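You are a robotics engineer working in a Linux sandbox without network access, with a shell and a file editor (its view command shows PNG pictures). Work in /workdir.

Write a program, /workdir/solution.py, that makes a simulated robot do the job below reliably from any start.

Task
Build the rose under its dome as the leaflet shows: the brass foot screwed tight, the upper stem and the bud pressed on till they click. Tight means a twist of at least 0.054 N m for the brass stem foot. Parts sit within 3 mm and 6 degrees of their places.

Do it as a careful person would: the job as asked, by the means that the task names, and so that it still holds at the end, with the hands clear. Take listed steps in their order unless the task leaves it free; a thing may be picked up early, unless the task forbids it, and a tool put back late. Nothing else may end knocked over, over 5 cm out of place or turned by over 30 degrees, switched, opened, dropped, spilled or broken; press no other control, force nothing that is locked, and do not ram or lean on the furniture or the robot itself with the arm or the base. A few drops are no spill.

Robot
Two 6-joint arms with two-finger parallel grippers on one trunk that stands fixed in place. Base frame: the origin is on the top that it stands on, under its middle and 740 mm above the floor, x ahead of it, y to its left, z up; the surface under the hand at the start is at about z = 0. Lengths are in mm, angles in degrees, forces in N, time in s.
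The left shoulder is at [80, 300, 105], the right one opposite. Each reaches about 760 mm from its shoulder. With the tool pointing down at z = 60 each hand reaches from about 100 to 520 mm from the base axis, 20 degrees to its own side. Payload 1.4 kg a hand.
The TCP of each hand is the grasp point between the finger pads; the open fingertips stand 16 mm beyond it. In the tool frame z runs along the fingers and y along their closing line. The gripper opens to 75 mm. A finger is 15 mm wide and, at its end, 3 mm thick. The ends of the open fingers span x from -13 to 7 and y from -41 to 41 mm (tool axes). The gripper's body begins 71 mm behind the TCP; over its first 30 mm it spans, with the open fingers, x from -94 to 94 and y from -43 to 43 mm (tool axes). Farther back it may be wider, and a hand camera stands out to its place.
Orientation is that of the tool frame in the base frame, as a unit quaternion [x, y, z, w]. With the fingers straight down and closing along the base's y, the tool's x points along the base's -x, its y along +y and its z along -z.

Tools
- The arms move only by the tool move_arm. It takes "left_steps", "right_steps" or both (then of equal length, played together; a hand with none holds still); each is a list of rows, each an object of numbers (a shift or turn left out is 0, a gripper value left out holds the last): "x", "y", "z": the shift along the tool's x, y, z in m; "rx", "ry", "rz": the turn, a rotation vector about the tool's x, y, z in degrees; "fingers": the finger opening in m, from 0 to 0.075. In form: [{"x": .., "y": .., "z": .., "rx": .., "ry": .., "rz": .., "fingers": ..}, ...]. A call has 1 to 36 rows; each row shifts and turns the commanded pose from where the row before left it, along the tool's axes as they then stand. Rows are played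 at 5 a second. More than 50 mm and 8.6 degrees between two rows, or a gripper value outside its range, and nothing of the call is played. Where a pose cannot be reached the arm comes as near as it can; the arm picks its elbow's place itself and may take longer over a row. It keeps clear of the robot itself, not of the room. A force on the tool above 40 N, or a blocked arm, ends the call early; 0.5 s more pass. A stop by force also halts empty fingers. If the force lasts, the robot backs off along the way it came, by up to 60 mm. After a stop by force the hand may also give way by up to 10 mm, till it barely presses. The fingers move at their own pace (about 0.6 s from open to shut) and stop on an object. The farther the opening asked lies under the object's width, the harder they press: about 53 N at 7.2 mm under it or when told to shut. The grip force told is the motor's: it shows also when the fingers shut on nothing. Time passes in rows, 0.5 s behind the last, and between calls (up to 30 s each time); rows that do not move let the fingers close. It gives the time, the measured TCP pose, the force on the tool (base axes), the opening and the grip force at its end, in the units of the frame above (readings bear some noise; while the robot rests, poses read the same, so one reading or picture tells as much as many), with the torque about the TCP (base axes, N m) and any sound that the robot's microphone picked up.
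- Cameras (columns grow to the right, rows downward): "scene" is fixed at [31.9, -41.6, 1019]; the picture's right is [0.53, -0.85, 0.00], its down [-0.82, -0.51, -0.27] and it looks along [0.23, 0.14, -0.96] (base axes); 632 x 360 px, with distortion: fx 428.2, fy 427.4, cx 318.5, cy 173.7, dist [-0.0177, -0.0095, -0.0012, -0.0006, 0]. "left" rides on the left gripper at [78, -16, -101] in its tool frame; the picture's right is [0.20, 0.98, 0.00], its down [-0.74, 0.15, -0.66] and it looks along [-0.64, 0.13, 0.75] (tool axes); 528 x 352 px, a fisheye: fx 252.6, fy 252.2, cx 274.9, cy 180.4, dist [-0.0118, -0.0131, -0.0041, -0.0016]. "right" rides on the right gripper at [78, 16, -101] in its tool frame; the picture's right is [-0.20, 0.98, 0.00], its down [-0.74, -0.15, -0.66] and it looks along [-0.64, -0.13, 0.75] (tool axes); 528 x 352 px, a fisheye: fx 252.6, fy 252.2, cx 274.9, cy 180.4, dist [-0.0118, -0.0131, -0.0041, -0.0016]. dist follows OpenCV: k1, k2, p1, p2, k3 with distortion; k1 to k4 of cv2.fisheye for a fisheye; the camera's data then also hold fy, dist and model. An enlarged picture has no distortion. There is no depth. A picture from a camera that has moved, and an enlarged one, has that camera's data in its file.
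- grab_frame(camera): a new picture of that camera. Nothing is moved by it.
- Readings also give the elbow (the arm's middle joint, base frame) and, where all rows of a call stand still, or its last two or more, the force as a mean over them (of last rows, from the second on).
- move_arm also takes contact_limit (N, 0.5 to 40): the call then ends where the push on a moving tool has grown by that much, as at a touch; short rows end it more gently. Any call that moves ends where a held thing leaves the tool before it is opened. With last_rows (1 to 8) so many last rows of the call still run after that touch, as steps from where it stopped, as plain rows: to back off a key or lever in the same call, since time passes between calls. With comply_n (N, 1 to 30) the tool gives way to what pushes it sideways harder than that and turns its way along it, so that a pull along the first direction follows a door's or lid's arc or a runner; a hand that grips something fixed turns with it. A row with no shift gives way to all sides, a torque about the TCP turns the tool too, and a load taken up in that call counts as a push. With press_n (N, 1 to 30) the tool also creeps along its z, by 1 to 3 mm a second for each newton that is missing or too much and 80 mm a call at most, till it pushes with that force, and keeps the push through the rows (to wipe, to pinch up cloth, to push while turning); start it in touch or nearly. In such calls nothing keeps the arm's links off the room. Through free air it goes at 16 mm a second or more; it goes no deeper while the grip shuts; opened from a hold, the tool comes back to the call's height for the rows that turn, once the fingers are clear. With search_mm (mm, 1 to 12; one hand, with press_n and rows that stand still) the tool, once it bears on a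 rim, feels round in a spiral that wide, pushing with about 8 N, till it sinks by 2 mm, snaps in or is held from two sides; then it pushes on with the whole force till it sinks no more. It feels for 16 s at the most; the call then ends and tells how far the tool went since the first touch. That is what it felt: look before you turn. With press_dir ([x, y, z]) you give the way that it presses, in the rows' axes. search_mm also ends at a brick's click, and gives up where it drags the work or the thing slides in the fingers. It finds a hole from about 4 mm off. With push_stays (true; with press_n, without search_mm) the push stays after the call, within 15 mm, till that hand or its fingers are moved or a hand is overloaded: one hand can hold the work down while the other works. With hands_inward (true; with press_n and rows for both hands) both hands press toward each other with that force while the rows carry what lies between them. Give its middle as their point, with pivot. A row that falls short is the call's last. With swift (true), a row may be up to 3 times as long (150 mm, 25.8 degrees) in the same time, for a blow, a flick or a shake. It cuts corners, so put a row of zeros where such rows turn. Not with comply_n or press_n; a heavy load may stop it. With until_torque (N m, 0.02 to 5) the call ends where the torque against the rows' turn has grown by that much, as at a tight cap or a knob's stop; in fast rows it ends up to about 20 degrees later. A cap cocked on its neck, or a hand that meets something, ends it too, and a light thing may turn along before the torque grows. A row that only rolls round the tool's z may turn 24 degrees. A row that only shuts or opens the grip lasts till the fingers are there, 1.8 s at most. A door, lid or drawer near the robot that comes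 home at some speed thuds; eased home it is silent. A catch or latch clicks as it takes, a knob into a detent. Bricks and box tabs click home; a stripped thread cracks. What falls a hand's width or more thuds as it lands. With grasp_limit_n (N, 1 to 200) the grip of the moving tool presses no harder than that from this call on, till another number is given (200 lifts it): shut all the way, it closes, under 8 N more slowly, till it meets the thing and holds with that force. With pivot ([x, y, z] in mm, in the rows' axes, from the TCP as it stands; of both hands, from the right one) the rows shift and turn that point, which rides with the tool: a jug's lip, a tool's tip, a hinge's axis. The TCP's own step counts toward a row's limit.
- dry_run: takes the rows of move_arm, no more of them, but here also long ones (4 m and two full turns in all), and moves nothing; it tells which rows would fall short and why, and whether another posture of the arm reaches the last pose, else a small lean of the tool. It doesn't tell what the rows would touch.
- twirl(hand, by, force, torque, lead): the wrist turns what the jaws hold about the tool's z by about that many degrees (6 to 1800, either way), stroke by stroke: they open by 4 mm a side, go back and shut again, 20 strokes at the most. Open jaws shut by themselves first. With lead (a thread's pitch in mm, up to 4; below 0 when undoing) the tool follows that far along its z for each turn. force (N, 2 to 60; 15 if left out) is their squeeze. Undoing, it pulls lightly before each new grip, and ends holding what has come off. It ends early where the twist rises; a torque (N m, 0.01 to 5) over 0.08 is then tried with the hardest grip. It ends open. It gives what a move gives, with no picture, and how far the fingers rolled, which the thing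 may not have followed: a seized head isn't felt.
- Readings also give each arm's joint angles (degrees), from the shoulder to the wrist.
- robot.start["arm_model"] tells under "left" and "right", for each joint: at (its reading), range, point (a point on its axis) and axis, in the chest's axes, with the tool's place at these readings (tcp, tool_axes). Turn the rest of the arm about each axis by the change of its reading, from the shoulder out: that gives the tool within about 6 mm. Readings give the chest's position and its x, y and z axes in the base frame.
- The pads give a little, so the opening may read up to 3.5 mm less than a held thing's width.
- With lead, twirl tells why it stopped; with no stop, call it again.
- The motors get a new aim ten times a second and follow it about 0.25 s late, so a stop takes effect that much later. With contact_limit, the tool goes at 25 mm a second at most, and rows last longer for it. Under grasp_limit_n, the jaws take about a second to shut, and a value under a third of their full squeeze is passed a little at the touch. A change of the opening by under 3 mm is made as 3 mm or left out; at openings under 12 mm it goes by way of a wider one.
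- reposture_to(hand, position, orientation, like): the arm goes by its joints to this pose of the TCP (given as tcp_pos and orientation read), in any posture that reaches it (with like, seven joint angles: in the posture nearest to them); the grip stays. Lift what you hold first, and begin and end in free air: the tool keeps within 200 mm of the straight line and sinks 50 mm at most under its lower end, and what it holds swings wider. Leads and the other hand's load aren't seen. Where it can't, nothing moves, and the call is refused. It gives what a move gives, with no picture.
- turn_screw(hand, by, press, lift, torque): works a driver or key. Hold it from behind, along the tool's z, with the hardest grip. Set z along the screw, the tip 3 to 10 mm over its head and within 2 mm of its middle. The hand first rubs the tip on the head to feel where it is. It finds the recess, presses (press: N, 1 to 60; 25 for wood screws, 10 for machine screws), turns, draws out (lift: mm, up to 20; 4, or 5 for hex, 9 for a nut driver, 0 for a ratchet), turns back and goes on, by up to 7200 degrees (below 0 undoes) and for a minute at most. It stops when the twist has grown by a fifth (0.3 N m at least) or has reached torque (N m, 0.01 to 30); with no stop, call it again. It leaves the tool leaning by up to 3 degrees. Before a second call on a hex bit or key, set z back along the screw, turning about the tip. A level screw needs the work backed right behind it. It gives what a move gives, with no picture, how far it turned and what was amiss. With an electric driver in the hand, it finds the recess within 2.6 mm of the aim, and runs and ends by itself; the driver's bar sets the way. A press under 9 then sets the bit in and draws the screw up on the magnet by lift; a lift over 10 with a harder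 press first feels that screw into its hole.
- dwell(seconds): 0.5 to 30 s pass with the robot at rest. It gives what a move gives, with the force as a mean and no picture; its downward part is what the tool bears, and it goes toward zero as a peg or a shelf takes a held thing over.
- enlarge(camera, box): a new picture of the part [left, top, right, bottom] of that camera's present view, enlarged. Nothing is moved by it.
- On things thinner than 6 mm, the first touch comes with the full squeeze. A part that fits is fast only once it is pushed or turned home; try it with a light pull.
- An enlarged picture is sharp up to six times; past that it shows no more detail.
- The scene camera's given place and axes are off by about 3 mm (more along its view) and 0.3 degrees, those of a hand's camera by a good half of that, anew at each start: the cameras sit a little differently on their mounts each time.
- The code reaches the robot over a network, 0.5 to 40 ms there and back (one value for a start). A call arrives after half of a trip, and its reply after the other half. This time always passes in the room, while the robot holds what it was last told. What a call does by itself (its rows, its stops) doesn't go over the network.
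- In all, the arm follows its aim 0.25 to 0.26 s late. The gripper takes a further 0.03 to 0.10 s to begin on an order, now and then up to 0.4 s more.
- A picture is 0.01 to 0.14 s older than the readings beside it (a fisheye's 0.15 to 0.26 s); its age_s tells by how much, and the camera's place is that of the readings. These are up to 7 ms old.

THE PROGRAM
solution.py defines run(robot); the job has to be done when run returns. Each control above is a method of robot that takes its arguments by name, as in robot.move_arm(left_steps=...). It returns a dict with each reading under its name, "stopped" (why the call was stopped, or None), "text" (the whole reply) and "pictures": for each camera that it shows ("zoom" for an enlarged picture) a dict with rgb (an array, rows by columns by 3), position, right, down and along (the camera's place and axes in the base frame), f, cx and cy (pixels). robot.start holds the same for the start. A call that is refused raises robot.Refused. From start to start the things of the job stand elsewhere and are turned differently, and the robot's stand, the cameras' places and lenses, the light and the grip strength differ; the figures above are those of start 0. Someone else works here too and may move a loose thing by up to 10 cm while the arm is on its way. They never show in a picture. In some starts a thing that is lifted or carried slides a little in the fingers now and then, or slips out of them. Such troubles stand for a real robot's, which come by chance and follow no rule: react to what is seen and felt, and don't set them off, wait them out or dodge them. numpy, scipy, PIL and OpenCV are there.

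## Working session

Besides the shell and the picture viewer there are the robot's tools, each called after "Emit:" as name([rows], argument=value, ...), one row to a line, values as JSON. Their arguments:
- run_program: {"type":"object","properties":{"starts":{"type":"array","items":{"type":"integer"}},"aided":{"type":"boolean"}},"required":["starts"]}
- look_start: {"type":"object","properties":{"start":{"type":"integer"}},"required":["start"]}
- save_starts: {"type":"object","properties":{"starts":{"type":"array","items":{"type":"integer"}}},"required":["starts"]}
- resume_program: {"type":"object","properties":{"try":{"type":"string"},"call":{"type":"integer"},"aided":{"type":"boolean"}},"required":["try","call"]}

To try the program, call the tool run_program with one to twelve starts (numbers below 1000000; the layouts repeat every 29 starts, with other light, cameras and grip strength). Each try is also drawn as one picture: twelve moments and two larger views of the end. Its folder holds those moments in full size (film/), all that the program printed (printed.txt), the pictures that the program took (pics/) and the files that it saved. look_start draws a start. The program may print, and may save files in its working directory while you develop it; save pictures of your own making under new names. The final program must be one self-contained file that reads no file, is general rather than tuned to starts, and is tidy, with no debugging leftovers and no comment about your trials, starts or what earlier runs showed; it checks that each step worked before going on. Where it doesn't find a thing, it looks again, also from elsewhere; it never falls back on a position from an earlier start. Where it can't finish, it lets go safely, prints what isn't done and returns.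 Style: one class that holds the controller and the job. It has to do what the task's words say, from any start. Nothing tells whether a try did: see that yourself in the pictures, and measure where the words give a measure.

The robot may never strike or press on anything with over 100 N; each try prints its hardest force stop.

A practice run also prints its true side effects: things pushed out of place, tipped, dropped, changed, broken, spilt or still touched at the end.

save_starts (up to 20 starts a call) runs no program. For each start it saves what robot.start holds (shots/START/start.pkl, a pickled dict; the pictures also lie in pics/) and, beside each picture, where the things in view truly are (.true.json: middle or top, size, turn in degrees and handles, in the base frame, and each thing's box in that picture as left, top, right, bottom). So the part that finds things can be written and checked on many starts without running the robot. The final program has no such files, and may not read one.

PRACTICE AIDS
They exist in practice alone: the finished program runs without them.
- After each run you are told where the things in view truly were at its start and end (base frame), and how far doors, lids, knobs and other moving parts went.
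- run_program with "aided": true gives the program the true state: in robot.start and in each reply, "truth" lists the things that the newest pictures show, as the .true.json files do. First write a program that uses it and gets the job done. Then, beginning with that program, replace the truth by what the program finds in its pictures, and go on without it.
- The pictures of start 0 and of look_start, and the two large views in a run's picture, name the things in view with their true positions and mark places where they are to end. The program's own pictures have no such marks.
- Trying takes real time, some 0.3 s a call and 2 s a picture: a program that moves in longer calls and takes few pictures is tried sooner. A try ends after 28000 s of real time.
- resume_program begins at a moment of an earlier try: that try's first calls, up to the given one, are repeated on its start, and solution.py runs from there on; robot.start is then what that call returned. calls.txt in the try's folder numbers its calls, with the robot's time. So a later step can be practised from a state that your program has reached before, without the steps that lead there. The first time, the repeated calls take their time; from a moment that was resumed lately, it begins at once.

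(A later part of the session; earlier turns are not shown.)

```bash
cd /workdir; cat src/g_plan.py; cat tmp/p1.py
```

```text
    # ---- Planning ----

    def rate(self, hand, poses, back=STANDOFF, lift=LIFT, **options):
        """How roomy each tool pose is, drawn back and lifted as well; below zero it can't be taken."""
        score = np.full(len(poses), 30.)
        for way in (poses, shifted(poses, lift * UP), backed(poses, back)):
            live = np.flatnonzero(score > 0)
            q, gap = self.room(hand, way[live], guided=True, both=False, load=None, **options)
            spare = np.minimum(gap - 4, 2.5 * (self.joint_margin(hand, q) - 3.5))
            spare = np.minimum(spare, 30 - 0.1 * np.nan_to_num(abs(q[:, 4:] - [90, 0]).sum(1)))
            score[live] = np.minimum(score[live], spare)
        return score

    def rate_seat(self, hand, name, grasp, ignore=()):
        """The best score with which a part in this grasp goes on its seat, and the tool's pose there."""
        shape, poses = PARTS[name], self.seat(name) @ pose(turn(2, SPINS)) @ grasp
        scores = self.rate(hand, poses, lift=shape.entry + 16, opening=shape.grip.release, ignore=[name, *ignore])
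        return scores.max(), poses[scores.argmax()]

    def plan_pick(self, name, T, ignore=()):
        """The best way to take a part at pose T.

        It is direct if an upright part can then go on its seat, or another one can be handed over."""
        shape, plans, upright = PARTS[name], [], tilt_of(T) < 45
        if upright:
            ways = [(shape.grip, shape.tilts, True), (shape.grip, (-24, -12, 0, 24, 36, 48), False)]
        else:
            ways = [(shape.below, np.arange(-75, -256, -10), True), (shape.grip, np.arange(50, 311, 10), False)]
        for hand, (grip, tilts, direct) in product(HANDS, ways):
            spins = SPINS[::6] if name == 'leaf' else SPINS if upright else np.arange(0, 360, 4)
            grasps = grasp_pose(grip, *grid(tilts, spins))
            poses, scores = T @ grasps, np.full(len(grasps), -99.)
            down = poses[:, 2, 2] < -0.25
            scores[down] = self.rate(hand, poses[down], opening=grip.opening, ignore=[name, *ignore])
            scores = scores.reshape(len(tilts), -1)
            for rank, tilt in enumerate(tilts):
                if name == 'leaf' and tilt:
                    scores[rank, ::2] = -99
                k = rank * len(spins) + scores[rank].argmax()
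                score = scores.flat[k]
                if upright and direct and score > 0:
                    score = min(score, self.rate_seat(hand, name, grasps[k], ignore)[0])
                cost = 1.8 * rank if upright and direct else 0.08 * angle_between(poses[k, :3, 2], -UP)
                cost += 0.3 * max(0, 28 - abs(tilt + 180))
                worth = min(score, AMPLE) + 0.1 * score - cost + 30 * (score > 0) * (1 + direct)
                plans.append(SimpleNamespace(name=name, hand=hand, grip=grip, grasp=grasps[k], score=score, worth=worth,
                                             direct=direct and score > 0))
                plans[-1].tilt = tilt  # dev
        return max(plans, key=lambda plan: plan.worth)

    def free_spots(self, name):
        """Places on the board for a part, and how much room it has at each."""
        x, y = grid(np.arange(-110, 111, 22), np.arange(-286, 287, 22))
        radius, local = max(PARTS[name].radius, 25), np.c_[x, y]
        inside = (abs(local) < BOARD_HALF[:2] - radius - 12).all(1)
        inside &= norm(local[:, None] - BOARD_PEGS).min(1) > radius + 12
        spots = apply(self.board, np.c_[local, np.full(len(x), BOARD_TOP)][inside])
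        gaps = self.thing_distances(spots + 10 * UP, set(self.things) - {name}) - radius
        return spots[gaps > 10], gaps[gaps > 10]

    def plan_parking(self, hand):
        """A pose on the board for the load, best a near one from which the work can go on."""
        load, best = self.held[hand], (-np.inf, None)
        spots, gaps = self.free_spots(load.name)
        poses = pose(turn(2, SPINS[::3]), spots[:, None]) @ load.rest
        scores = self.rate(hand, poses.reshape(-1, 4, 4) @ inverse(load.pose), opening=load.grip.release)
        scores = scores.reshape(len(spots), -1)
        scores = np.where(scores > 0, np.minimum(scores, AMPLE) + self.random.uniform(0, 2, scores.shape), -999)
        worth = scores.max(1) - 0.02 * norm(spots - self.tool(hand)[:3, 3])
        worth += 0.3 * np.minimum(gaps, 150) if load.name == 'dome' else 0.15 * np.minimum(gaps, 50)
        order = np.argsort(-worth - self.random.uniform(0, 5, len(spots)))
        for k in order[worth[order] > -500][:20]:
            T = poses[k, scores[k].argmax()]
            onward = self.plan_pick(load.name, T)
            best = max(best, (worth[k] + onward.worth, T), key=lambda item: item[0])
            if onward.direct and onward.score > 10:
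                break
        if best[1] is None:
            raise RuntimeError('no place to put the %s down' % PARTS[load.name].title)
        self.note('parking', load.name, best[1][:3, 3], best[0])  # dev
        return best[1]

    def plan_meeting(self, giver, count=12000):
        """A low pose for the load at which the other hand can take it from its top, and that hand's grasp."""
        taker, load = OTHER[giver], self.held[giver]
        grip = PARTS[load.name].above
        tilts, spins = grid((0, 12, 24), SPINS[::6] if load.name == 'leaf' else SPINS[::2])
        grasps = grasp_pose(grip, tilts, spins)
        mine, theirs = hand_spheres(giver, load.grip.release), hand_spheres(taker, grip.opening)
        apart = sphere_gap(apply(inverse(load.pose), mine[0]), mine[1], apply(grasps, theirs[0]), theirs[1])
        attitudes = Rotation.from_quat(self.random.normal(size=(count, 4))).as_matrix()
        attitudes *= np.where(attitudes[:, 2:, 2:] > 0.2, [1, -1, -1], 1)
        places = self.random.uniform(size=(count, 3)) ** [1, 1, 1.7]
        giving = pose(attitudes, [170, -220, 55] + places * [270, 440, 260])
        room = self.rate(giver, giving, 50, 10, opening=load.grip.release) - 6
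        m, k = [a.astype(int) for a in grid(np.flatnonzero(room > 0), np.flatnonzero(apart > min(8, apart.max() - 1)))]
        taking = giving[m] @ load.pose @ grasps[k]
        q = self.solve(taker, taking)
        worth = 0.5 * np.minimum(apart[k], 20) - 0.06 * giving[m, 2, 3] - 0.25 * tilts[k]
        score = np.minimum(room[m], 2.5 * self.joint_margin(taker, q) - 15)
        few = np.argsort(-np.where(score > 0, worth + np.minimum(score, AMPLE), -999))[:1000]
        arms = self.spheres(giver, self.solve(giver, giving[m[few]]), 30, None), self.spheres(taker, q[few], 30, None)
        gap = sphere_gap(*[a for centres, radii, _ in arms for a in (centres[:, radii > 20], radii[radii > 20])])
        score = np.fmin(np.minimum(score[few], self.rate(taker, taking[few], 70, 10, opening=grip.opening) - 6), gap - 10)
        best = few[np.where(score > 0, np.minimum(score, AMPLE) + worth[few], -999).argmax()]
        self.note('meeting', load.name, giving[m[best], :3, 3], 'tilt', tilts[k[best]], 'apart', apart[k[best]], 'n', (score > 0).sum(), score[few == best])  # dev
        if score.max() > 0:
            return giving[m[best]], grasps[k[best]]
        if count > 30000:
            raise RuntimeError('the hands have no place to meet')
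        return self.plan_meeting(giver, 3 * count)

    def plan_screwing(self):
        """Hand, tilt and the widest range of spins with which the foot can be held on its seat."""
        options, grip = [], PARTS['foot'].grip
        for hand, tilt in product(HANDS, (0, 6, -6, 12, -12)):
            poses = self.seat('foot', 2) @ grasp_pose(grip, tilt, SPINS)
            free = self.rate(hand, poses, 10, 10, opening=grip.opening, ignore=['foot']) > 4
            roll, run = self.solve(hand, poses)[:, 5], 0
            for k in range(2 * len(SPINS)):
                joined = abs(roll[k % len(SPINS)] - roll[(k - 1) % len(SPINS)]) < 40
                run = free[k % len(SPINS)] * (run * joined + 1)
                if run > 3:
                    span = 10. * min(run - 1, 17)
                    options.append((span - 6 * abs(tilt), hand, tilt, 10. * k - span, 10. * k))
        if not options:
            raise RuntimeError('no room to turn the foot')
        return max(options)[1:]
exec(open('/workdir/lab.py').read())
b=state(48,36,729); b.held={'left':None,'right':None}
T0=pose(None,[0,0,0]); 
v=views(rundir(48,36),'zoom',[727,729]); 
for w in v: read_colours(w,{})
f,lead=identify(v,['leaf'],np.array([480,166,0.]),b.floor_height); T=f.pose; b.things['leaf']=T; pickle.dump(T,open('/workdir/tmp/leafT.pk','wb'))
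print(T, b.leaflet[:3,3], {n:U[:3,3].round() for n,U in b.things.items()})
g=PARTS['leaf'].grip
for tilt in (-24,-12,0,6,12,24,36,48,60):
    row=[]
    for spin in SPINS[::6]:
        P=(T@grasp_pose(g,tilt,spin))[None]; out=[]
        for way in (P,backed(P,STANDOFF),shifted(P,LIFT*UP)):
            q,gap=b.room('left',way,margin=-99,guided=True,both=False,load=None,opening=g.opening,ignore=['leaf']) if np.isfinite(b.solve('left',way)).all() else (b.solve('left',way),[-99])
            out.append((gap[0],b.joint_margin('left',q)[0]))
        out=np.array(out); row.append('g%4.0f m%4.0f'%tuple(out.min(0)))
    print('%4d'%tilt,' | '.join(row))
```

```bash
cd /workdir; cat src/a_geometry.py src/b_parts.py
```

```text
"""Builds the rose under its dome with two soft arms, guided by their hand cameras.

Lengths are in mm, angles in degrees, forces in N; poses are 4 x 4 matrices in the base frame.
The arms calibrate themselves on the plinth. Every part is modelled as a solid of revolution
whose outline is fitted to enlarged pictures, on the table and again in the hand.
"""
import re
from contextlib import suppress
from copy import copy
from itertools import product
from types import SimpleNamespace

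import cv2
import numpy as np
from scipy.optimize import least_squares
from scipy.spatial.transform import Rotation

HANDS = ('left', 'right')
SIDE = {'left': -1, 'right': 1}
OTHER = {'left': 'right', 'right': 'left'}
UP = np.array([0., 0., 1.])
DOWNWARD = np.diag([-1., 1., -1.])

# The arm: joint ranges, and how each joint gives way.
LOWER = np.array([-120, -50, 28, -88, 14, -118.])
UPPER = np.array([120, 118, 158, 88, 166, 118.])
FRICTION = np.array([0.6, 0.6, 1.05, 1.3, 1., 0.8])
SCATTER = np.array([0.1, 0.25, 0.25, 0.14, 0.1, 0.12])
BACKLASH = np.array([0.19, 0.06, 0.06, 0.11, 0.1, 0.])
STIFFNESS = np.array([80., 80., 80., 10., 10., 10.])
LEVERS = np.array([5.5, 6., 5.5, 4., 3., 1.6])
WRIST_TO_TCP = np.array([44., 0., 166.3])
TOOL_AT_ZERO = np.array([[0., 0., 1.], [0., 1., 0.], [-1., 0., 0.]])

# What the readings don't tell, as usual values and spreads: joint offsets, shift and turn of the camera,
# bending of shoulder, elbow and wrist under weight, shift and lean of the arm's base.
USUAL_ERRORS = np.r_[0.15, 0.3, np.zeros(10), 0.035, 0.04, 0.17, -0.3, 0, -0.4, 0, -0.77]
ERROR_SPREAD = np.r_[0.35, 0.25, 0.25, [2.5] * 3, [0.4] * 3, [0.2] * 3, 0.02, 0.05, 0.15, [1.] * 3, 0.18, 0.25]

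# High postures from which a hand's camera overlooks the table.
HOME = np.array([0, -22, 80, 80, 90, -55.])
LOOKOUTS = np.array([(15, -10, 85, 83, 115, -90), (60, -20, 90, 83, 115, -90), (45, -20, 90, 83, 90, 0),
                     (20, -10, 85, 83, 75, 90)], float)

# A finger, slice by slice from its tip: z, x of its back, x of its front, thickness.
FINGER = np.array([(16, -5, 7, 3), (4, -14, 7, 6), (-9, -24, 7, 10), (-20, -33, 7, 13), (-30, -42, 7, 17),
                   (-43, -58, 7, 22), (-51, -77, 7, 26), (-60, -94, 7, 29), (-75, -94, 7, 29)], float)


def unit(v):
    v = np.asarray(v, float)
    return v / (np.linalg.norm(v, axis=-1, keepdims=True) + 1e-12)


def norm(v):
    return np.linalg.norm(v, axis=-1)


def turn(axis, angle):
    """Rotation matrices about the x, y or z axis (0, 1, 2)."""
    a = np.radians(angle)
    i, j = (axis + 1) % 3, (axis + 2) % 3
    R = np.zeros(np.shape(a) + (3, 3))
    R[..., axis, axis] = 1
    R[..., i, i] = R[..., j, j] = np.cos(a)
    R[..., j, i] = np.sin(a)
    R[..., i, j] = -np.sin(a)
    return R


def rotation(vector):
    return Rotation.from_rotvec(vector, degrees=True).as_matrix()


def rotvec(R):
    return Rotation.from_matrix(R).as_rotvec(degrees=True)


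def angle_between(a, b):
    return np.degrees(np.arccos(np.clip((unit(a) * unit(b)).sum(-1), -1, 1)))


def tilt_of(T):
    return angle_between(T[..., :3, 2], UP)


def heading_of(v):
    return np.degrees(np.arctan2(v[..., 1], v[..., 0]))


def swing(a, b):
    """The smallest rotation that takes direction a to direction b."""
    return rotation(unit(np.cross(a, b)) * angle_between(a, b))


def pose(R=None, p=(0, 0, 0)):
    R, p = np.eye(3) if R is None else np.asarray(R), np.asarray(p, float)
    T = np.zeros(np.broadcast_shapes(R.shape[:-2], p.shape[:-1]) + (4, 4))
    T[..., :3, :3], T[..., :3, 3], T[..., 3, 3] = R, p, 1
    return T


def inverse(T):
    return np.linalg.inv(T)


def apply(T, points):
    return np.asarray(points, float) @ np.swapaxes(T[..., :3, :3], -1, -2) + (
        T[..., None, :3, 3] if np.ndim(points) > 1 else T[..., :3, 3])


def shifted(T, by):
    return pose(None, by) @ T


def backed(T, by):
    """Tool poses drawn back along their fingers."""
    return T @ pose(None, -by * UP)


def ring(radius, height=0., count=48):
    """Corners of a level circle; the last is the first again."""
    return radius * turn(2, np.linspace(0, 360, count + 1))[:, :, 0] + height * UP


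def grid(*values):
    """All combinations of the values, one flat array for each."""
    return [g.ravel() for g in np.meshgrid(*[np.asarray(v, float) for v in values], indexing='ij')]


def arm_base(hand):
    return np.array([60., -300. * SIDE[hand], 105.])


def chain(hand, q):
    """Tool pose for joint angles q, with shoulder, elbow, forearm end, wrist and wrist motor."""
    q, side = np.moveaxis(np.asarray(q, float), -1, 0), SIDE[hand]
    R = turn(2, side * q[0])
    shoulder = arm_base(hand) + R @ [20., 0, 0]
    R = R @ turn(1, q[1])
    elbow = shoulder + R @ [0, 0, 264.]
    R = R @ turn(1, q[2] - 90)
    forearm = elbow + R @ [245., 0, 60]
    R = R @ turn(1, q[3])
    wrist = forearm + R @ [74.1, 0, 0]
    motor = wrist + R @ [0, 0, 62.]
    R = R @ turn(2, -side * (q[4] - 90)) @ turn(0, side * q[5]) @ TOOL_AT_ZERO
    return pose(R, wrist + R @ WRIST_TO_TCP), (shoulder, elbow, forearm, wrist, motor)


def forward(hand, q):
    return chain(hand, q)[0]


def solve_joints(hand, T):
    """Joint angles for tool poses; NaN where the arm is too short."""
    side, R = SIDE[hand], T[..., :3, :3]
    w = T[..., :3, 3] - R @ WRIST_TO_TCP - arm_base(hand)
    heading = heading_of(w)
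    M = turn(2, -heading) @ R @ TOOL_AT_ZERO.T
    yaw = np.degrees(np.arcsin(np.clip(M[..., 1, 0], -1, 1)))
    pitch = np.arctan2(-M[..., 2, 0], M[..., 0, 0])
    pitch = np.where(pitch < -2.1, pitch + 2 * np.pi, pitch)
    roll = np.degrees(np.arctan2(-M[..., 1, 2], M[..., 1, 1]))
    u = np.hypot(w[..., 0], w[..., 1]) - 20 - 74.1 * np.cos(pitch)
    v = w[..., 2] + 74.1 * np.sin(pitch)
    length = np.hypot(245, 60)
    c = (u * u + v * v - 264 ** 2 - length ** 2) / (2 * 264 * length)
    bend = np.arccos(np.where(abs(c) < 0.98, c, np.nan))
    lift = np.degrees(np.arctan2(u, v) - np.arctan2(length * np.sin(bend), 264 + length * c))
    elbow = np.degrees(bend + np.arctan2(60, 245))
    wrist = np.degrees(pitch) - (lift + elbow - 90)
    return np.stack([side * heading, lift, elbow, wrist, 90 - side * yaw, side * roll], -1)


def jacobian(hand, q):
    """Shift (mm) and turn (degrees) of the tool for one degree of each joint."""
    T, U = forward(hand, q), forward(hand, q + 0.01 * np.eye(6))
    return np.c_[U[:, :3, 3] - T[:3, 3], rotvec(U[:, :3, :3] @ T[:3, :3].T)].T / 0.01


def weight_torques(hand, q):
    """Roughly what the arm's own weight puts on shoulder, elbow and wrist (N m)."""
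    T, (shoulder, elbow, forearm, wrist, _) = chain(hand, q)
    out = unit((shoulder - arm_base(hand)))
    masses = [(1.4, (shoulder + elbow) / 2), (1., (elbow + forearm) / 2), (1.4, wrist + 35 * T[..., :3, 2])]
    return np.stack([sum(m * ((p - joint) * out).sum(-1) for m, p in masses[k:]) * 0.00981
                     for k, joint in enumerate((shoulder, elbow, forearm))], -1)


def lag_terms(hand, q, directions):
    """What a joint's lag behind its command depends on: its direction, and the weight it bears."""
    load = weight_torques(hand, q) @ np.eye(6)[1:4]
    return np.stack([directions, directions * abs(load), load, np.ones(6)], -1)


def yielding(hand, q, force, point):
    """How far the commands must lead the joints for a point of the tool to push with a force."""
    J = jacobian(hand, q)
    lever = forward(hand, q)[:3, :3] @ point
    torques = np.degrees(J[:3].T @ force) / 1000 + J[3:].T @ np.cross(lever, force) / 1000
    return np.degrees(torques / STIFFNESS)


def finger_points(opening):
    """Points on both fingers in the tool frame: [finger, slice, point, xyz]."""
    z, back, front, thick = FINGER.T
    xs = [(front, 0), (front, 1), ((front + back) / 2, 0), ((front + back) / 2, 1), (back, 0), (back, 0.7)]
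    return np.array([np.stack([np.c_[x, s * (opening / 2 + k * thick), z] for x, k in xs], 1) for s in (-1, 1)])


def hand_spheres(hand, opening):
    """Centres and radii of points and spheres that cover the hand, in the tool frame."""
    fingers = finger_points(opening).reshape(-1, 3)
    body = [(x, y, -82, 14) for x in (-82, -44, -6) for y in (-36, 0, 36)]
    body += [(-44, 0, -115, 32), (-44, 0, -145, 32), (15, 0, -118, 9), (40, 8 * SIDE[hand], -116, 9),
             (62, 12 * SIDE[hand], -114, 9), (86, 17 * SIDE[hand], -110, 21)]
    spheres = np.r_[np.c_[fingers, np.zeros(len(fingers))], body]
    return spheres[:, :3], spheres[:, 3]


def arm_spheres(hand, q, opening):
    """Centres and radii of spheres that cover the hand and the arm, and how many are the hand's."""
    T, (shoulder, elbow, forearm, wrist, motor) = chain(hand, q)
    local, radii = hand_spheres(hand, opening)
    links = [(wrist, 36), (motor, 40), (forearm, 42)]
    links += [(forearm + (elbow - forearm) * t, 45) for t in (0.2, 0.4, 0.6, 0.8, 1)]
    links += [(elbow + (shoulder - elbow) * t, 42) for t in (0.2, 0.4, 0.6, 0.8, 1)]
    centres = np.concatenate([apply(T, local), np.stack([p for p, _ in links], -2)], -2)
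    return centres, np.r_[radii, [r for _, r in links]], len(local)


def sphere_gap(a, a_radii, b, b_radii):
    """The least gap between two sets of spheres."""
    squares = (a * a).sum(-1)[..., None] - 2 * a @ np.swapaxes(b, -1, -2) + (b * b).sum(-1)[..., None, :]
    return (np.sqrt(np.maximum(squares, 0)) - a_radii[:, None] - b_radii).min((-1, -2))


def box_distance(points, T, half):
    d = abs((points - T[:3, 3]) @ T[:3, :3]) - half
    return norm(np.maximum(d, 0)) + np.minimum(d.max(-1), 0)


def cylinder_distance(points, T, radius, bottom, top):
    v = points - T[:3, 3]
    height = v @ T[:3, 2]
    out = np.sqrt(np.maximum((v * v).sum(-1) - height ** 2, 0)) - radius
    up = np.maximum(bottom - height, height - top)
    return np.hypot(np.maximum(out, 0), np.maximum(up, 0)) + np.minimum(np.maximum(out, up), 0)


def between(A, B, fractions):
    """Poses on the straight line from A to B."""
    t = np.asarray(fractions, float)[:, None]
    return pose(rotation(t * rotvec(B[:3, :3] @ A[:3, :3].T)) @ A[:3, :3], A[:3, 3] + t * (B[:3, 3] - A[:3, 3]))


def subdivide(corners, step):
    """Joint angles along a polygon, at most step degrees apart."""
    pieces = [np.linspace(a, b, 2 + int(abs(b - a).max() / step))[1:] for a, b in zip(corners, corners[1:])]
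    return np.concatenate([corners[:1]] + pieces)


def eased(count):
    """Fractions of a way that begins and ends gently."""
    t = np.arange(1, count + 1) / count
    return t - np.sin(2 * np.pi * t) / 7


AREA = ((60., 590.), (-520., 600.))
CELL = 2.
BOARD_TOP = 9.
BOARD_HALF = np.array([135., 310., BOARD_TOP])
BOARD_PEGS = np.array([(60, 235), (40, 136), (-60, -226)], float)
LEAFLET_HALF = np.array([40., 220., 160.])
GREEN, RED, BRASS = 1, 2, 3
ABOVE_DOME = 200.
ABOVE_PARTS = 60.
STANDOFF = 32.
LIFT = 42.
AMPLE = 14.
NIP = 0.11
SPINS = np.arange(0, 360, 10.)


def solid(profile, regular=999, wires=(), vague=0.01, **details):
    """A solid of revolution: (radius, height) from the middle of its foot to its top, and further edges.

    Above the height called regular its outline is too ragged to be fitted; vague is the doubt in its size (%)."""
    profile = np.array(profile, float)
    return SimpleNamespace(profile=profile, radius=profile[:, 0].max(), middle=profile[:, 1].max() / 2,
                           regular=regular, wires=wires, vague=vague, **details)


def painted(profile, paints, **details):
    """A solid with convex patches of colour: paints gives each colour from a height on."""
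    shape = solid(profile, **details)
    bands = [(a, b) for a, b in zip(shape.profile, shape.profile[1:]) if b[1] > a[1]]
    patches = [np.r_[ring(*a, 12), ring(*b, 12)] for a, b in bands] + [np.resize(w, (26, 3)) for w in shape.wires]
    shape.patches = np.array(patches)
    shape.paints = [[colour for start, colour in paints if start <= p[:, 2].min()][-1] for p in patches]
    return shape


def hold(height, depth, width, opening, force, release=None):
    """A way to grip: height on the part, depth along the fingers, width there, opening before, force, and after."""
    return SimpleNamespace(height=height, depth=depth, width=width, opening=opening, force=force,
                           release=release or opening)


SOCKET = [(0, 8), (2.8, 8), (2.8, 1.9), (4.7, 0), (7, 0), (7, 10.5)]
BLADE_EDGE = np.array([(8.2, 4.2, 5.3), (11.6, 7.6, 7.5), (15.5, 10.5, 9.5), (20.3, 12.3, 11.3), (25.2, 12.3, 12.1),
                       (30, 10.9, 12.4), (33.9, 8.4, 12.6), (37.3, 5, 12.2), (40.3, 0, 11)])
BLADE = np.r_[BLADE_EDGE, BLADE_EDGE[-2::-1] * [1, -1, 1]]

# hull: cylinders (radius, bottom, top) round the part. seat: its height on the plinth. entry: how far above its
# seat it meets what it goes on. stop: how far above its seat it is lowered. rests: the tilts at which it may lie.
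# grip and tilts: how it is held for mounting. below and above: how it is passed from hand to hand.
PARTS = {
    'plinth': solid([
        (0, 0.5), (61.2, 0.5), (62.65, 2), (62.65, 9.8), (62.15, 11.4), (60.85, 12.9), (58.9, 14), (56.3, 14.7),
        (53.4, 15), (47.75, 15), (47.75, 19.9), (45.15, 23.1), (7.35, 23.1), (7.35, 35), (6.4, 36), (2.8, 36),
        (2.8, 43.4), (1.8, 45), (0, 45)], title='plinth', hull=[(63, 0, 15), (48, 15, 23), (8, 23, 45)], seat=0),
    'moss': painted(
        [(8.4, 0), (27.5, 0), (29, 4), (27.6, 9), (21.4, 11.8), (8.4, 12), (8.4, 0)], [(0, GREEN)],
        title='moss ring', hull=[(29, 0, 12)], seat=23.1, entry=22, stop=0.8, weight=0.1, rests=(0, 180),
        grip=hold(6, 13, 56, 72, 6), tilts=(0, 6, 12), below=hold(6, 13, 56, 72, 6), above=hold(6, 13, 56, 72, 6)),
    'foot': painted([
        (0, 8), (3.2, 8), (3.2, 2), (4.6, 0), (9.7, 0), (9.7, 15.5), (8.9, 15.5), (6, 19.1), (3.5, 19.1), (3.5, 33.1),
        (6.1, 35.1), (6.1, 36.2), (3.3, 36.2), (3.3, 46.7), (2.2, 46.7), (2.2, 53.2), (1, 56.1), (0, 56.1)],
        [(0, BRASS), (19, GREEN)], title='brass foot', hull=[(10, 0, 19), (6, 19, 37), (3.5, 37, 56)], seat=36,
        entry=9, stop=4.8, weight=0.3, rests=(0, 98), grip=hold(9, 12.3, 18, 32, 25), tilts=(0, 6, 12),
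        below=hold(7.5, 12.3, 18, 32, 20), above=hold(42.5, 12, 6, 22, 25)),
    'leaf': painted(
        [(3.7, 0), (7.4, 0), (7.4, 9.4), (6.9, 10.1), (3.7, 10.1), (3.7, 0)], [(0, GREEN)], title='leaf trio',
        wires=[BLADE @ turn(2, a) for a in (0, 120, 240)], hull=[(7.5, 0, 10), (41, 4, 13)], seat=72.2, entry=20,
        stop=5, weight=0.05, rests=(0, 25, 180), grip=hold(8.5, 13.5, 13.6, 21, 15, 19), tilts=(0, 6, 12),
        below=hold(1.5, 14, 13.6, 21, 15), above=hold(8.5, 13.5, 13.6, 21, 15, 19)),
    'stem': painted(SOCKET + [
        (6.4, 11.1), (3.6, 11.1), (3.6, 15.1), (8.5, 19.1), (8.5, 28.3), (3.4, 28.3), (3.4, 34.8), (2.3, 34.8),
        (2.3, 41.1), (1.3, 43.6), (0, 43.6)], [(0, GREEN)], title='upper stem', hull=[(8.5, 0, 28), (3.5, 28, 44)],
        seat=82.7, entry=9.5, stop=2, weight=0.05, rests=(0, 86, 112), grip=hold(23.5, 12.3, 16, 32, 30),
        tilts=(6, 0, 12, 18, 24), below=hold(4.5, 12.3, 13, 28, 20), above=hold(24.5, 12.3, 16, 32, 20)),
    'cup': painted([
        (3.8, 0), (9, 0), (13, 1.3), (16.8, 3), (19.5, 4.8), (22, 7), (24.6, 9.8), (26.9, 13), (28.8, 16.4),
        (33.5, 27), (26, 27), (22, 17.1), (7, 2.9), (7, 5.8), (3.8, 5.8), (3.8, 0)], [(0, RED)], regular=17, vague=3,
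        title='petal cup', hull=[(18, 0, 6), (29, 6, 26)], seat=110.5, entry=16, stop=0.8, weight=0.1,
        rests=(0, 30, 180), grip=hold(25, 6, 58, 75, 6), tilts=(0, 6, 12, 18),
        below=hold(20, 12, 58, 75, 6), above=hold(25, 6, 58, 75, 6)),
    'bud': painted(
        SOCKET + [(12.6, 13), (16, 17), (18.1, 22), (19.25, 28), (18.3, 34.8), (12.8, 41), (0, 41)],
        [(0, GREEN), (10, RED)], regular=30, vague=1.5, title='bud', hull=[(7, 0, 11), (19, 11, 41)], seat=117.5, entry=9,
        stop=2, weight=0.15, rests=(0, 70, 180), grip=hold(29.5, 12, 36.5, 50, 30), tilts=(18, 12, 24, 30, 36),
        below=hold(4.5, 12.3, 13, 28, 25), above=hold(29.5, 12, 36.5, 50, 20)),
    'dome': solid([
        (49.5, 0), (51.8, 0), (51.8, 4.8), (51.4, 4.8), (51.4, 114), (49.7, 124.4), (44.6, 133.9), (36.4, 142.1),
        (25.7, 148.4), (15.9, 151.8), (10.9, 152.9), (5.9, 157), (5.9, 162), (12, 166), (12, 176), (6.5, 180.4),
        (0, 181)], title='dome', hull=[(53, 0, 134), (38, 134, 154), (12, 154, 181)], seat=15, entry=156, stop=1.2,
        weight=1., grip=hold(171, 6, 22.5, 44, 200), tilts=(45, 37, 53, 61, 69), below=None),
}
LOOSE = ('moss', 'foot', 'leaf', 'stem', 'cup', 'bud')
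ORDER = (*LOOSE, 'dome')
CLICKING = ('stem', 'bud')
# How far above or below its seat, and how tilted, a part may be seen once it has been let go there.
SEATED = {'moss': (4, 7), 'foot': (7, 7), 'leaf': (4.5, 7), 'cup': (2.8, 7), 'dome': (3, 1.6)}

# The dome's knob and the band round its rim; the glass has faint, double edges.
DOME_BRASS = solid([(0, 152.9), *PARTS['dome'].profile[10:]], wires=[ring(51.9, -0.2), ring(51.9, 4.6)])

# The outer and the back edge of a finger that is wide open.
FINGER_EDGES = ([(6.07, 53.18, -31.45), (5.9, 45.13, -11.86), (5.56, 40.7, 14), (5.68, 40, 15.85), (5.69, 38.7, 15.85)],
                [(-19.72, 37.68, -0.34), (-44.52, 39.36, -27.66)])
FINGERS = SimpleNamespace(profile=None, middle=0, vague=0.01,
                          wires=[np.array(edge) * [1, side, 1] for edge in FINGER_EDGES for side in (1, -1)])


def leaflet_pose(edge):
    """The pose of a box behind the leaflet's face, from the pose of its lower edge."""
    return edge @ pose(turn(1, 26.8)) @ pose(None, [LEAFLET_HALF[0], 0, LEAFLET_HALF[2] - 15])


def grasp_pose(grip, tilt, spin):
    """The tool in a part's frame; a positive tilt lowers the camera beside the part."""
    R = turn(2, spin) @ turn(1, -np.asarray(tilt, float)) @ DOWNWARD
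    return pose(R, grip.height * UP - R @ [1, 0, grip.depth])


def hull_points(name, gap=30.):
    """Points on a part's hull."""
    return np.concatenate([ring(radius, h, 8)[1:] for radius, bottom, top in PARTS[name].hull
                           for h in np.linspace(bottom, top, 2 + int((top - bottom) / gap))])


def assembly(names):
    """The plinth with these parts on it, as one solid."""
    pieces = [PARTS[name].profile + [0, PARTS[name].seat] for name in ['plinth', *names]]
    a, b = np.concatenate([p[:-1] for p in pieces]), np.concatenate([p[1:] for p in pieces])
    levels = np.unique(a[:, 1].round(3))
    heights = (levels[:, None] + [-1e-3, 1e-3]).ravel()
    t = (heights[:, None] - a[:, 1]) / (b[:, 1] - a[:, 1] + 1e-9)
    radii = np.where((t >= 0) & (t <= 1), a[:, 0] + t * (b[:, 0] - a[:, 0]), 0).max(1)
    outer = np.c_[radii, np.repeat(levels, 2)].astype(np.float32)
    return solid(cv2.approxPolyDP(outer, 0.08, False)[:, 0])


def rest_poses(name, place):
    """Poses in which a part may lie with its middle over a place on the floor."""
    shape, poses = PARTS[name], []
    for tilt in shape.rests:
        yaw, spin = grid(np.arange(0, 360, 20 + 40 * bool(shape.wires)) if tilt % 180 else [0],
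                         np.arange(0, 120, 20) if shape.wires else [0])
        R = turn(2, yaw) @ turn(1, tilt) @ turn(2, spin)
        lowest = (R[0] @ shape.patches.reshape(-1, 3).T)[2].min()
        poses += list(pose(R, place - R[..., 2] * shape.middle * [1, 1, 0] - lowest * UP))
    return poses
```

```bash
cd /workdir; cat src/d_motion.py
```

```text
class RoseBuilder:
    """Controller and job. A step that goes wrong raises RuntimeError and is tried again."""

    def __init__(self, robot):
        self.robot = robot
        self.readings = {key: value for key, value in robot.start.items() if key != 'pictures'}
        self.read = {hand: self.joint_readings(hand) for hand in HANDS}
        self.aim = {hand: None for hand in HANDS}
        self.commanded = {hand: None for hand in HANDS}
        self.drag = {hand: np.c_[FRICTION, 0.15 * np.eye(6)[1], -0.07 * np.eye(6)[1], np.zeros(6)] for hand in HANDS}
        self.doubt = {hand: np.tile(np.diag([0.25, 0.04, 0.04, 0.1]) ** 2, (6, 1, 1)) for hand in HANDS}
        self.biased = {hand: np.zeros(6) for hand in HANDS}
        self.first = dict(self.read)
        self.errors = {hand: USUAL_ERRORS for hand in HANDS}
        self.base = {hand: self.base_pose(hand, USUAL_ERRORS) for hand in HANDS}
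        self.mount = {hand: self.picture_mount(hand, robot.start['pictures'][hand]) for hand in HANDS}
        self.lens = {hand: self.picture_view(robot.start['pictures'][hand], np.eye(4)) for hand in HANDS}
        self.resting = {hand: True for hand in HANDS}
        self.held = {hand: None for hand in HANDS}
        self.things = {}
        self.built = []
        self.parked = set()
        self.sightings = []
        self.glances = []
        self.false_places = []
        self.misfit = 0
        self.clicks = 0
        self.tight = False
        self.board = self.leaflet = None
        self.ceiling = ABOVE_DOME
        self.random = np.random.default_rng(0)

    # ---- Readings ----

    def call(self, tool, **arguments):
        try:
            reply = getattr(self.robot, tool)(**arguments)
        except self.robot.Refused as refusal:
            raise RuntimeError('%s was refused: %s' % (tool, refusal))
        self.clicks += len(re.findall('heard.*(snap|click)', reply['text']))
        self.readings.update({key: value for key, value in reply.items() if key != 'pictures'})
        if 'left_tcp_pos' in reply:
            self.read = {hand: self.joint_readings(hand) for hand in HANDS}
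        return reply

    def joint_readings(self, hand):
        """Joint angles that agree best with the rounded angles and the rounded tool pose."""
        q = np.delete(np.array(self.readings[hand + '_joint angles'], float), 2)
        T, J = forward(hand, q), jacobian(hand, q)
        R = Rotation.from_quat(self.readings[hand + '_orientation']).as_matrix()
        miss = np.r_[self.readings[hand + '_tcp_pos'] - T[:3, 3], rotvec(R @ T[:3, :3].T)]
        weight = np.array([0.4, 0.4, 0.4, 0.6, 0.6, 0.6])
        return q + np.linalg.lstsq(np.r_[J * weight[:, None], np.eye(6)], np.r_[miss * weight, np.zeros(6)], None)[0]

    def opening(self, hand):
        return self.readings[hand + '_grip_width']

    def links(self, hand):
        """Joint angles behind the gears' backlash."""
        lag = 0 if self.aim[hand] is None else self.aim[hand] - self.read[hand]
        return self.read[hand] - BACKLASH * np.clip(2 * lag / FRICTION, -1, 1)

    @staticmethod
    def deviation(hand, q, errors):
        """How far the true joint angles lie from the read ones: offsets, and bending under the arm's weight."""
        bend = weight_torques(hand, q) * errors[12:15]
        return errors[:6] + bend @ np.eye(6)[1:4]

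    def base_pose(self, hand, errors):
        """Where the arm truly stands, counted from where the fingertips were read at the start."""
        q, lean = self.first[hand], pose(rotation([*errors[18:], 0]))
        tips = (lean @ forward(hand, q + self.deviation(hand, q, errors)))[:3, 3]
        return shifted(lean, forward(hand, q)[:3, 3] + errors[15:18] - tips)

    def joints(self, hand):
        q = self.links(hand)
        return q + self.deviation(hand, q, self.errors[hand])

    def as_read(self, hand, q):
        errors = self.errors[hand]
        return q - self.deviation(hand, q - errors[:6], errors)

    def tool(self, hand, q=None):
        """The true pose of the tool, now or at true joint angles."""
        return self.base[hand] @ forward(hand, self.joints(hand) if q is None else q)

    def solve(self, hand, poses):
        return solve_joints(hand, inverse(self.base[hand]) @ poses)

    # ---- Obstacles ----

    def floor_height(self, points):
        if self.board is None:
            return np.full(np.shape(points)[:-1], BOARD_TOP)
        return np.where(box_distance(np.asarray(points) * [1, 1, 0], self.board, BOARD_HALF) <= 0, BOARD_TOP, 0.)

    def thing_distances(self, points, names):
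        gaps = [cylinder_distance(points, self.things[name], *cylinder)
                for name in names if name in self.things for cylinder in PARTS[name].hull]
        return np.min(gaps + [np.full(points.shape[:-1], 999.)], 0)

    def distances(self, points, ignore=()):
        """How far the points are from the room, the things, and the layer where things may lie unseen."""
        x, y, z = np.moveaxis(points, -1, 0)
        gaps = [z, np.hypot(x, y) - np.where(z < 110, 52, 35), y + 570, 660 - y, np.where(z < 70, 595, 640) - x,
                self.thing_distances(points, set(self.things) - set(ignore))]
        gaps += [np.maximum(np.hypot(*np.moveaxis(points - arm_base(hand), -1, 0)[:2]) - 75, z - 12) for hand in HANDS]
        if self.board is not None:
            gaps += [box_distance(points, self.board, BOARD_HALF), box_distance(points, self.leaflet, LEAFLET_HALF)]
        if self.ceiling:
            gaps.append(box_distance(points, pose(None, [450, 0, 0]), [300, 600, self.ceiling]))
        return np.min(gaps, 0)

    def spheres(self, hand, q, opening, load):
        """Spheres round the arm and round its load, and how many of them belong to the hand."""
        centres, radii, in_hand = arm_spheres(hand, q, opening)
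        centres = apply(self.base[hand], centres)
        if load:
            skin = apply(load.pose, hull_points(load.name))
            centres = np.concatenate([apply(self.tool(hand, q), skin), centres], -2)
            radii, in_hand = np.r_[np.zeros(len(skin)), radii], in_hand + len(skin)
        return centres, radii, in_hand

    def clearance(self, hand, q, opening=None, ignore=(), load=True, both=True, guided=False):
        """The least gap round the arm for each row of joint angles. Fingertips guided by sight need less."""
        opening = self.opening(hand) if opening is None else opening
        centres, radii, in_hand = self.spheres(hand, q, opening, self.held[hand] if load is True else load)
        away = norm(centres[:, :-3] - self.tool(hand, q)[:, None, :3, 3])
        gaps = self.distances(centres[:, :-3], ignore) - radii[:-3] - np.clip(away / 25 - 4, 0, 8)
        if guided:
            gaps *= np.interp(away, [25, 60, 140], [10, 3, 1.5])
        own = np.minimum(cylinder_distance(centres[:, :in_hand], pose(None, arm_base(hand)), 60, -105, 45),
                         norm(centres[:, :in_hand, None] - centres[:, None, -5:-1]).min(-1) - 50) - radii[:in_hand]
        least = np.minimum(gaps.min(1), own.min(1))
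        if both:
            other = OTHER[hand]
            theirs, their_radii, _ = self.spheres(other, self.joints(other), self.opening(other), self.held[other])
            a, b = [(r > 0) | (np.arange(len(r)) % 5 == 0) for r in (radii, their_radii)]
            least = np.minimum(least, sphere_gap(centres[:, a], radii[a], theirs[b], their_radii[b]) - 25)
        return least

    def joint_margin(self, hand, q):
        """Degrees left to the nearest joint limit or singular posture, for true joint angles."""
        read = q - self.errors[hand][:6]
        heading = turn(2, SIDE[hand] * read[..., 0])[..., 0]
        outreach = ((chain(hand, read)[1][3] - arm_base(hand)) * heading).sum(-1)
        margin = np.minimum(np.minimum(read - LOWER, UPPER - read).min(-1), (outreach - 65) / 4)
        return np.nan_to_num(margin, nan=-99)

    def room(self, hand, poses, margin=3.5, **options):
        """Joint angles and clearance for tool poses; the clearance is -99 out of reach."""
        q = self.solve(hand, poses)
        gap = np.full(len(q), -99.)
        within = np.flatnonzero(self.joint_margin(hand, q) > margin)
        for start in range(0, len(within), 400):
            some = within[start:start + 400]
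            gap[some] = self.clearance(hand, q[some], **options)
        return q, gap

    def waypoints(self, hand, ends, scatter, count=60):
        """Joint angles round and above the two straight ways between two postures: of the joints and of the tool."""
        fractions, raised = self.random.uniform(-0.3, 1.3, count).clip(0, 1), self.random.uniform(size=(count, 1))
        by_joints = ends[0] + fractions[:, None] * (ends[1] - ends[0])
        by_joints += raised * (HOME - by_joints) * [0, 1, 1, 1, 0.5, 0] + self.random.normal(0, scatter, (count, 6))
        poses = between(*self.tool(hand, ends), fractions)
        poses[:, :3, 3] += 130 * raised ** 2 * UP + self.random.normal(0, 2 * scatter, (count, 3))
        by_tool = self.solve(hand, poses)
        return np.r_[by_joints, by_tool[np.isfinite(by_tool).all(1)]]

    def route(self, hand, goal):
        """Corners of a short, free way in joint space, or None. The wider it seeks, the less room it asks for."""
        ends = np.array([self.joints(hand), goal])
        end_gaps, slack = self.clearance(hand, ends), min(3, self.joint_margin(hand, ends).min() - 2)

        def free(q, margin):
            needed = (end_gaps - 1 + 0.15 * norm((q[:, None] - ends) * LEVERS)).min(1)
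            return (self.clearance(hand, q) > np.minimum(needed, margin)) & (self.joint_margin(hand, q) > slack)

        def passable(a, b, margin):
            q = subdivide(np.array([a, b]), 1.5)
            return all(free(some, margin).all() for some in (q[4::9], q[::3], q) if len(some))

        def shortened(way, margin):
            if len(way) < 3:
                return way
            far = next((k for k in range(len(way) - 1, 1, -1) if passable(way[0], way[k], margin)), 1)
            return [way[0], *shortened(way[far:], margin)]

        if passable(*ends, 16):
            return ends
        trees = [[[ends[0]]], [[ends[1]]]]
        for scatter, margin in ((1, 16), (6, 16), (12, 11), (20, 7), (30, 7)):
            nodes = self.waypoints(hand, ends, scatter)
            nodes = nodes[free(nodes, margin)]
            for node in nodes[np.argsort(norm((nodes[:, None] - ends) * LEVERS).sum(1))]:
                links = []
                for tree in trees:
                    near = sorted(tree, key=lambda way: norm((way[-1] - node) * LEVERS))[:2]
                    way = next((way for way in near if passable(way[-1], node, margin)), None)
                    if way:
                        tree.append([*way, node])
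                        links.append(way)
                if len(links) == 2:
                    way = shortened([*links[0], node, *links[1][::-1]], margin)
                    return np.array(shortened(way[::-1], margin)[::-1])
        return None

    # ---- Motion ----

    def anchor(self, hand):
        """Rows are relative; this makes the commanded pose a known one: the one that is read."""
        q = np.clip(self.read[hand], LOWER + 0.5, UPPER - 0.5)
        T = forward(hand, q)
        position, orientation = T[:3, 3].round(1), Rotation.from_matrix(T[:3, :3]).as_quat().round(3)
        with suppress(RuntimeError):
            self.call('reposture_to', hand=hand, position=position.tolist(), orientation=orientation.tolist(),
                      like=np.insert(q, 2, 0).tolist())
        self.commanded[hand] = pose(Rotation.from_quat(orientation).as_matrix(), position)
        self.aim[hand], self.biased[hand], self.resting[hand] = q, np.zeros(6), False

    def row_to(self, hand, T):
        """The next row. The robot rounds its rows, so each makes up for the rounding of those before."""
        step = inverse(self.commanded[hand]) @ T
        shift, turning = step[:3, 3].round(1), rotvec(step[:3, :3]).round(2)
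        self.commanded[hand] = self.commanded[hand] @ pose(rotation(turning), shift)
        return dict(zip(('x', 'y', 'z', 'rx', 'ry', 'rz'), np.r_[shift / 1000, turning].tolist()))

    def play(self, hand, aims, opening=None, **options):
        """Sends commanded joint angles, a row for each."""
        rows = []
        for last, aim in zip([self.aim[hand], *aims], aims):
            count = 1 + int(max(norm((aim - last) * LEVERS) / 45, abs(aim - last)[3:].max() / 8))
            while True:
                T = forward(hand, np.linspace(last, aim, count + 1))
                D = inverse(T[:-1]) @ T[1:]
                if norm(D[:, :3, 3]).max() < 48 and norm(rotvec(D[:, :3, :3])).max() < 8.4:
                    break
                count += 1
            rows += [self.row_to(hand, goal) for goal in T[1:]]
        if opening is not None:
            rows[0]['fingers'] = float(np.clip(opening, 0, 75)) / 1000
        self.aim[hand], self.resting[hand] = np.array(aims[-1]), False
        for start in range(0, len(rows), 36):
            reply = self.call('move_arm', **{hand + '_steps': rows[start:start + 36]}, **options)
            if reply['stopped'] or 'out of reach' in reply['text']:
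                self.note('STOP', hand, reply['stopped'], self.read[hand], 'aim', self.aim[hand])  # dev
                self.anchor(hand)
                self.check_load(hand)
                raise RuntimeError('the %s arm was stopped: %s' % (hand, reply['stopped'] or 'out of reach'))
        self.check_load(hand)

    def check_load(self, hand):
        load = self.held[hand]
        if load and self.opening(hand) < load.grip.width - 4.5:
            self.held[hand] = None
            self.things.pop(load.name, None)
            raise RuntimeError('the %s has slipped out of the fingers' % PARTS[load.name].title)

    def bias(self, hand, q, push=0.):
        """The lead that carries the load's weight and makes it push down."""
        if not self.held[hand]:
            return yielding(hand, q, -push * UP, np.array([0., 0., 16.]))
        load = self.held[hand]
        shape = PARTS[load.name]
        return (yielding(hand, q, shape.weight * UP, apply(load.pose, [0, 0, shape.middle]))
                + yielding(hand, q, -push * UP, load.pose[:3, 3]))

    def lead(self, hand, path, push=0.):
        """Commands for a path of true joint angles, each ahead by what friction holds back.

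        The lead is built up gently before and eased afterwards, so that no joint is shaken loose or creeps on.
        Also gives the last direction of each joint, and the last bias."""
        last = self.links(hand)
        lag, directions, aims = self.aim[hand] - last - self.biased[hand], np.zeros(6), []
        for true in path:
            q, bias = self.as_read(hand, true), self.bias(hand, true, push)
            moving = abs(q - last) > 0.04
            directions = np.where(moving, np.sign(q - last), directions)
            terms = lag_terms(hand, q, directions) * self.drag[hand]
            needed = np.where(moving, terms.sum(1), lag)
            if not aims:
                aims += [self.aim[hand] + k * (needed - lag + bias - self.biased[hand]) for k in (0.4, 0.8)]
            lag, last = needed, np.where(moving, q, last)
            aims.append(last + lag + bias)
        aims += [aims[-1] - k * terms[:, :2].sum(1) for k in (0, 0, 0, 0.2, 0.4)]
        return list(np.clip(aims, LOWER + 0.5, UPPER - 0.5)), directions, bias

    def follow(self, hand, path, opening=None, learn=True, push=0., **options):
        """Moves through true joint angles, a row for each; in free air it learns how far the joints stay behind."""
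        aims, directions, self.biased[hand] = self.lead(hand, path, push)
        self.play(hand, aims, opening, **options)
        self.resting[hand] = True
        if learn:
            terms = lag_terms(hand, self.links(hand), directions) * abs(directions)[:, None]
            lag = aims[-3] - self.links(hand) - self.biased[hand]
            surprise = np.clip(lag - (terms * self.drag[hand]).sum(1), -0.6, 0.6)
            P = self.doubt[hand] + np.diag([0.02, 0.002, 0.002, 0.01]) ** 2
            spread = np.einsum('jab,jb->ja', P, terms)
            gain = spread / ((spread * terms).sum(1) + (0.2 if len(path) < 6 else 0.35) ** 2)[:, None]
            self.drag[hand] = self.drag[hand] + gain * surprise[:, None]
            self.doubt[hand] = P - gain[:, :, None] * spread[:, None]

    def travel(self, hand, goals):
        """Goes round all obstacles to the first of these joint angles to which there is a free way.

        Near dome and plinth it goes in short legs, and the other hand checks on them before each."""
        corners = next((way for way in (self.route(hand, q) for q in goals) if way is not None), None)
        if corners is None:
            raise RuntimeError('no free way for the %s arm' % hand)
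        for a, b in zip(corners, corners[1:]):
            legs = np.linspace(a, b, 2 + int(self.passes_near(hand, a, b) * norm((b - a) * LEVERS) / 120))
            for start, end in zip(legs, legs[1:]):
                if self.passes_near(hand, start, end):
                    self.watch(OTHER[hand])
                way = end - start
                count = 3 + int(max(norm(way * LEVERS) / (16 if self.held[hand] else 24), abs(way).max() / 4.4))
                self.follow(hand, start + way * eased(count)[:, None])

    def passes_near(self, hand, a, b):
        """Whether dome or plinth, if someone has shifted them, could stand in the way between two postures."""
        centres, radii, _ = self.spheres(hand, subdivide(np.array([a, b]), 4), self.opening(hand), self.held[hand])
        names = ['plinth', 'dome', *self.built]
        top = max([apply(self.things[n], [0, 0, 2 * PARTS[n].middle])[2] for n in names if n in self.things] + [0])
        low = centres[..., 2] - radii < top + 8
        return bool((low & (self.thing_distances(centres, names) - radii < 105)).any())

    def go_to(self, hand, T):
        self.travel(hand, [self.solve(hand, T)])

    def line(self, hand, goal, stride):
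        """True joint angles that take the tool straight to a pose."""
        T = self.tool(hand)
        length = max(norm(goal[:3, 3] - T[:3, 3]), 2 * norm(rotvec(goal[:3, :3] @ T[:3, :3].T)))
        count = 1 + int(length / stride)
        path = self.solve(hand, between(T, goal, np.arange(1, count + 1) / count))
        if self.joint_margin(hand, path).min() < -1:
            raise RuntimeError('out of reach for the %s arm' % hand)
        return path

    def slide(self, hand, goal, stride=8, **options):
        self.follow(hand, self.line(hand, goal, stride), **options)

    def trim(self, hand, goal, point, weights):
        """The weighted miss of a point of the tool, and the joint angles that mend it best.

        A joint either rests or slips a fair step, and each that slips brings its own scatter."""
        subsets = (np.arange(1, 64)[:, None] >> np.arange(6)) & 1
        q, T = self.joints(hand), self.tool(hand)
        miss = np.r_[apply(goal, point) - apply(T, point), rotvec(goal[:3, :3] @ T[:3, :3].T)] * weights
        J = jacobian(hand, q)
        J[:3] += np.radians(np.cross(J[3:].T, T[:3, :3] @ point)).T
        J *= np.array(weights)[:, None]
        steps = np.linalg.pinv(J * subsets[:, None]) @ miss * subsets
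        steps = np.sign(steps) * np.maximum(abs(steps), 0.12) * subsets
        cost = norm(steps @ J.T - miss) ** 2 + 0.06 * subsets @ (SCATTER * norm(J.T)) ** 2
        cost += 99 * (self.joint_margin(hand, q + steps) < 1)
        return norm(miss), q + steps[cost.argmin()]

    def settle(self, hand, goal, point=(0, 0, 16), weights=(2, 2, 0.7, 0.7, 0.7, 0.15), tries=8, learn=True):
        """Trims the pose till the weighted miss is under one."""
        for _ in range(tries):
            miss, q = self.trim(hand, goal, point, weights)
            if miss < 1:
                return True
            self.follow(hand, np.linspace(self.joints(hand), q, 3)[1:], learn=learn)
        return False

    def relax(self, hand):
        """Takes the strain out of the joints, so that the hand stays put when it lets go."""
        self.biased[hand] = self.bias(hand, self.joints(hand))
        lag = np.clip(self.aim[hand] - self.links(hand) - self.biased[hand], -0.4 * FRICTION, 0.4 * FRICTION)
        self.play(hand, list(np.linspace(self.aim[hand], self.links(hand) + self.biased[hand] + lag, 5)[1:]))

    def grip(self, hand, opening, force=200):
        """Moves the fingers only; gives their opening."""
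        self.play(hand, [self.aim[hand]] * 3, opening, grasp_limit_n=force)
        return self.opening(hand)
```

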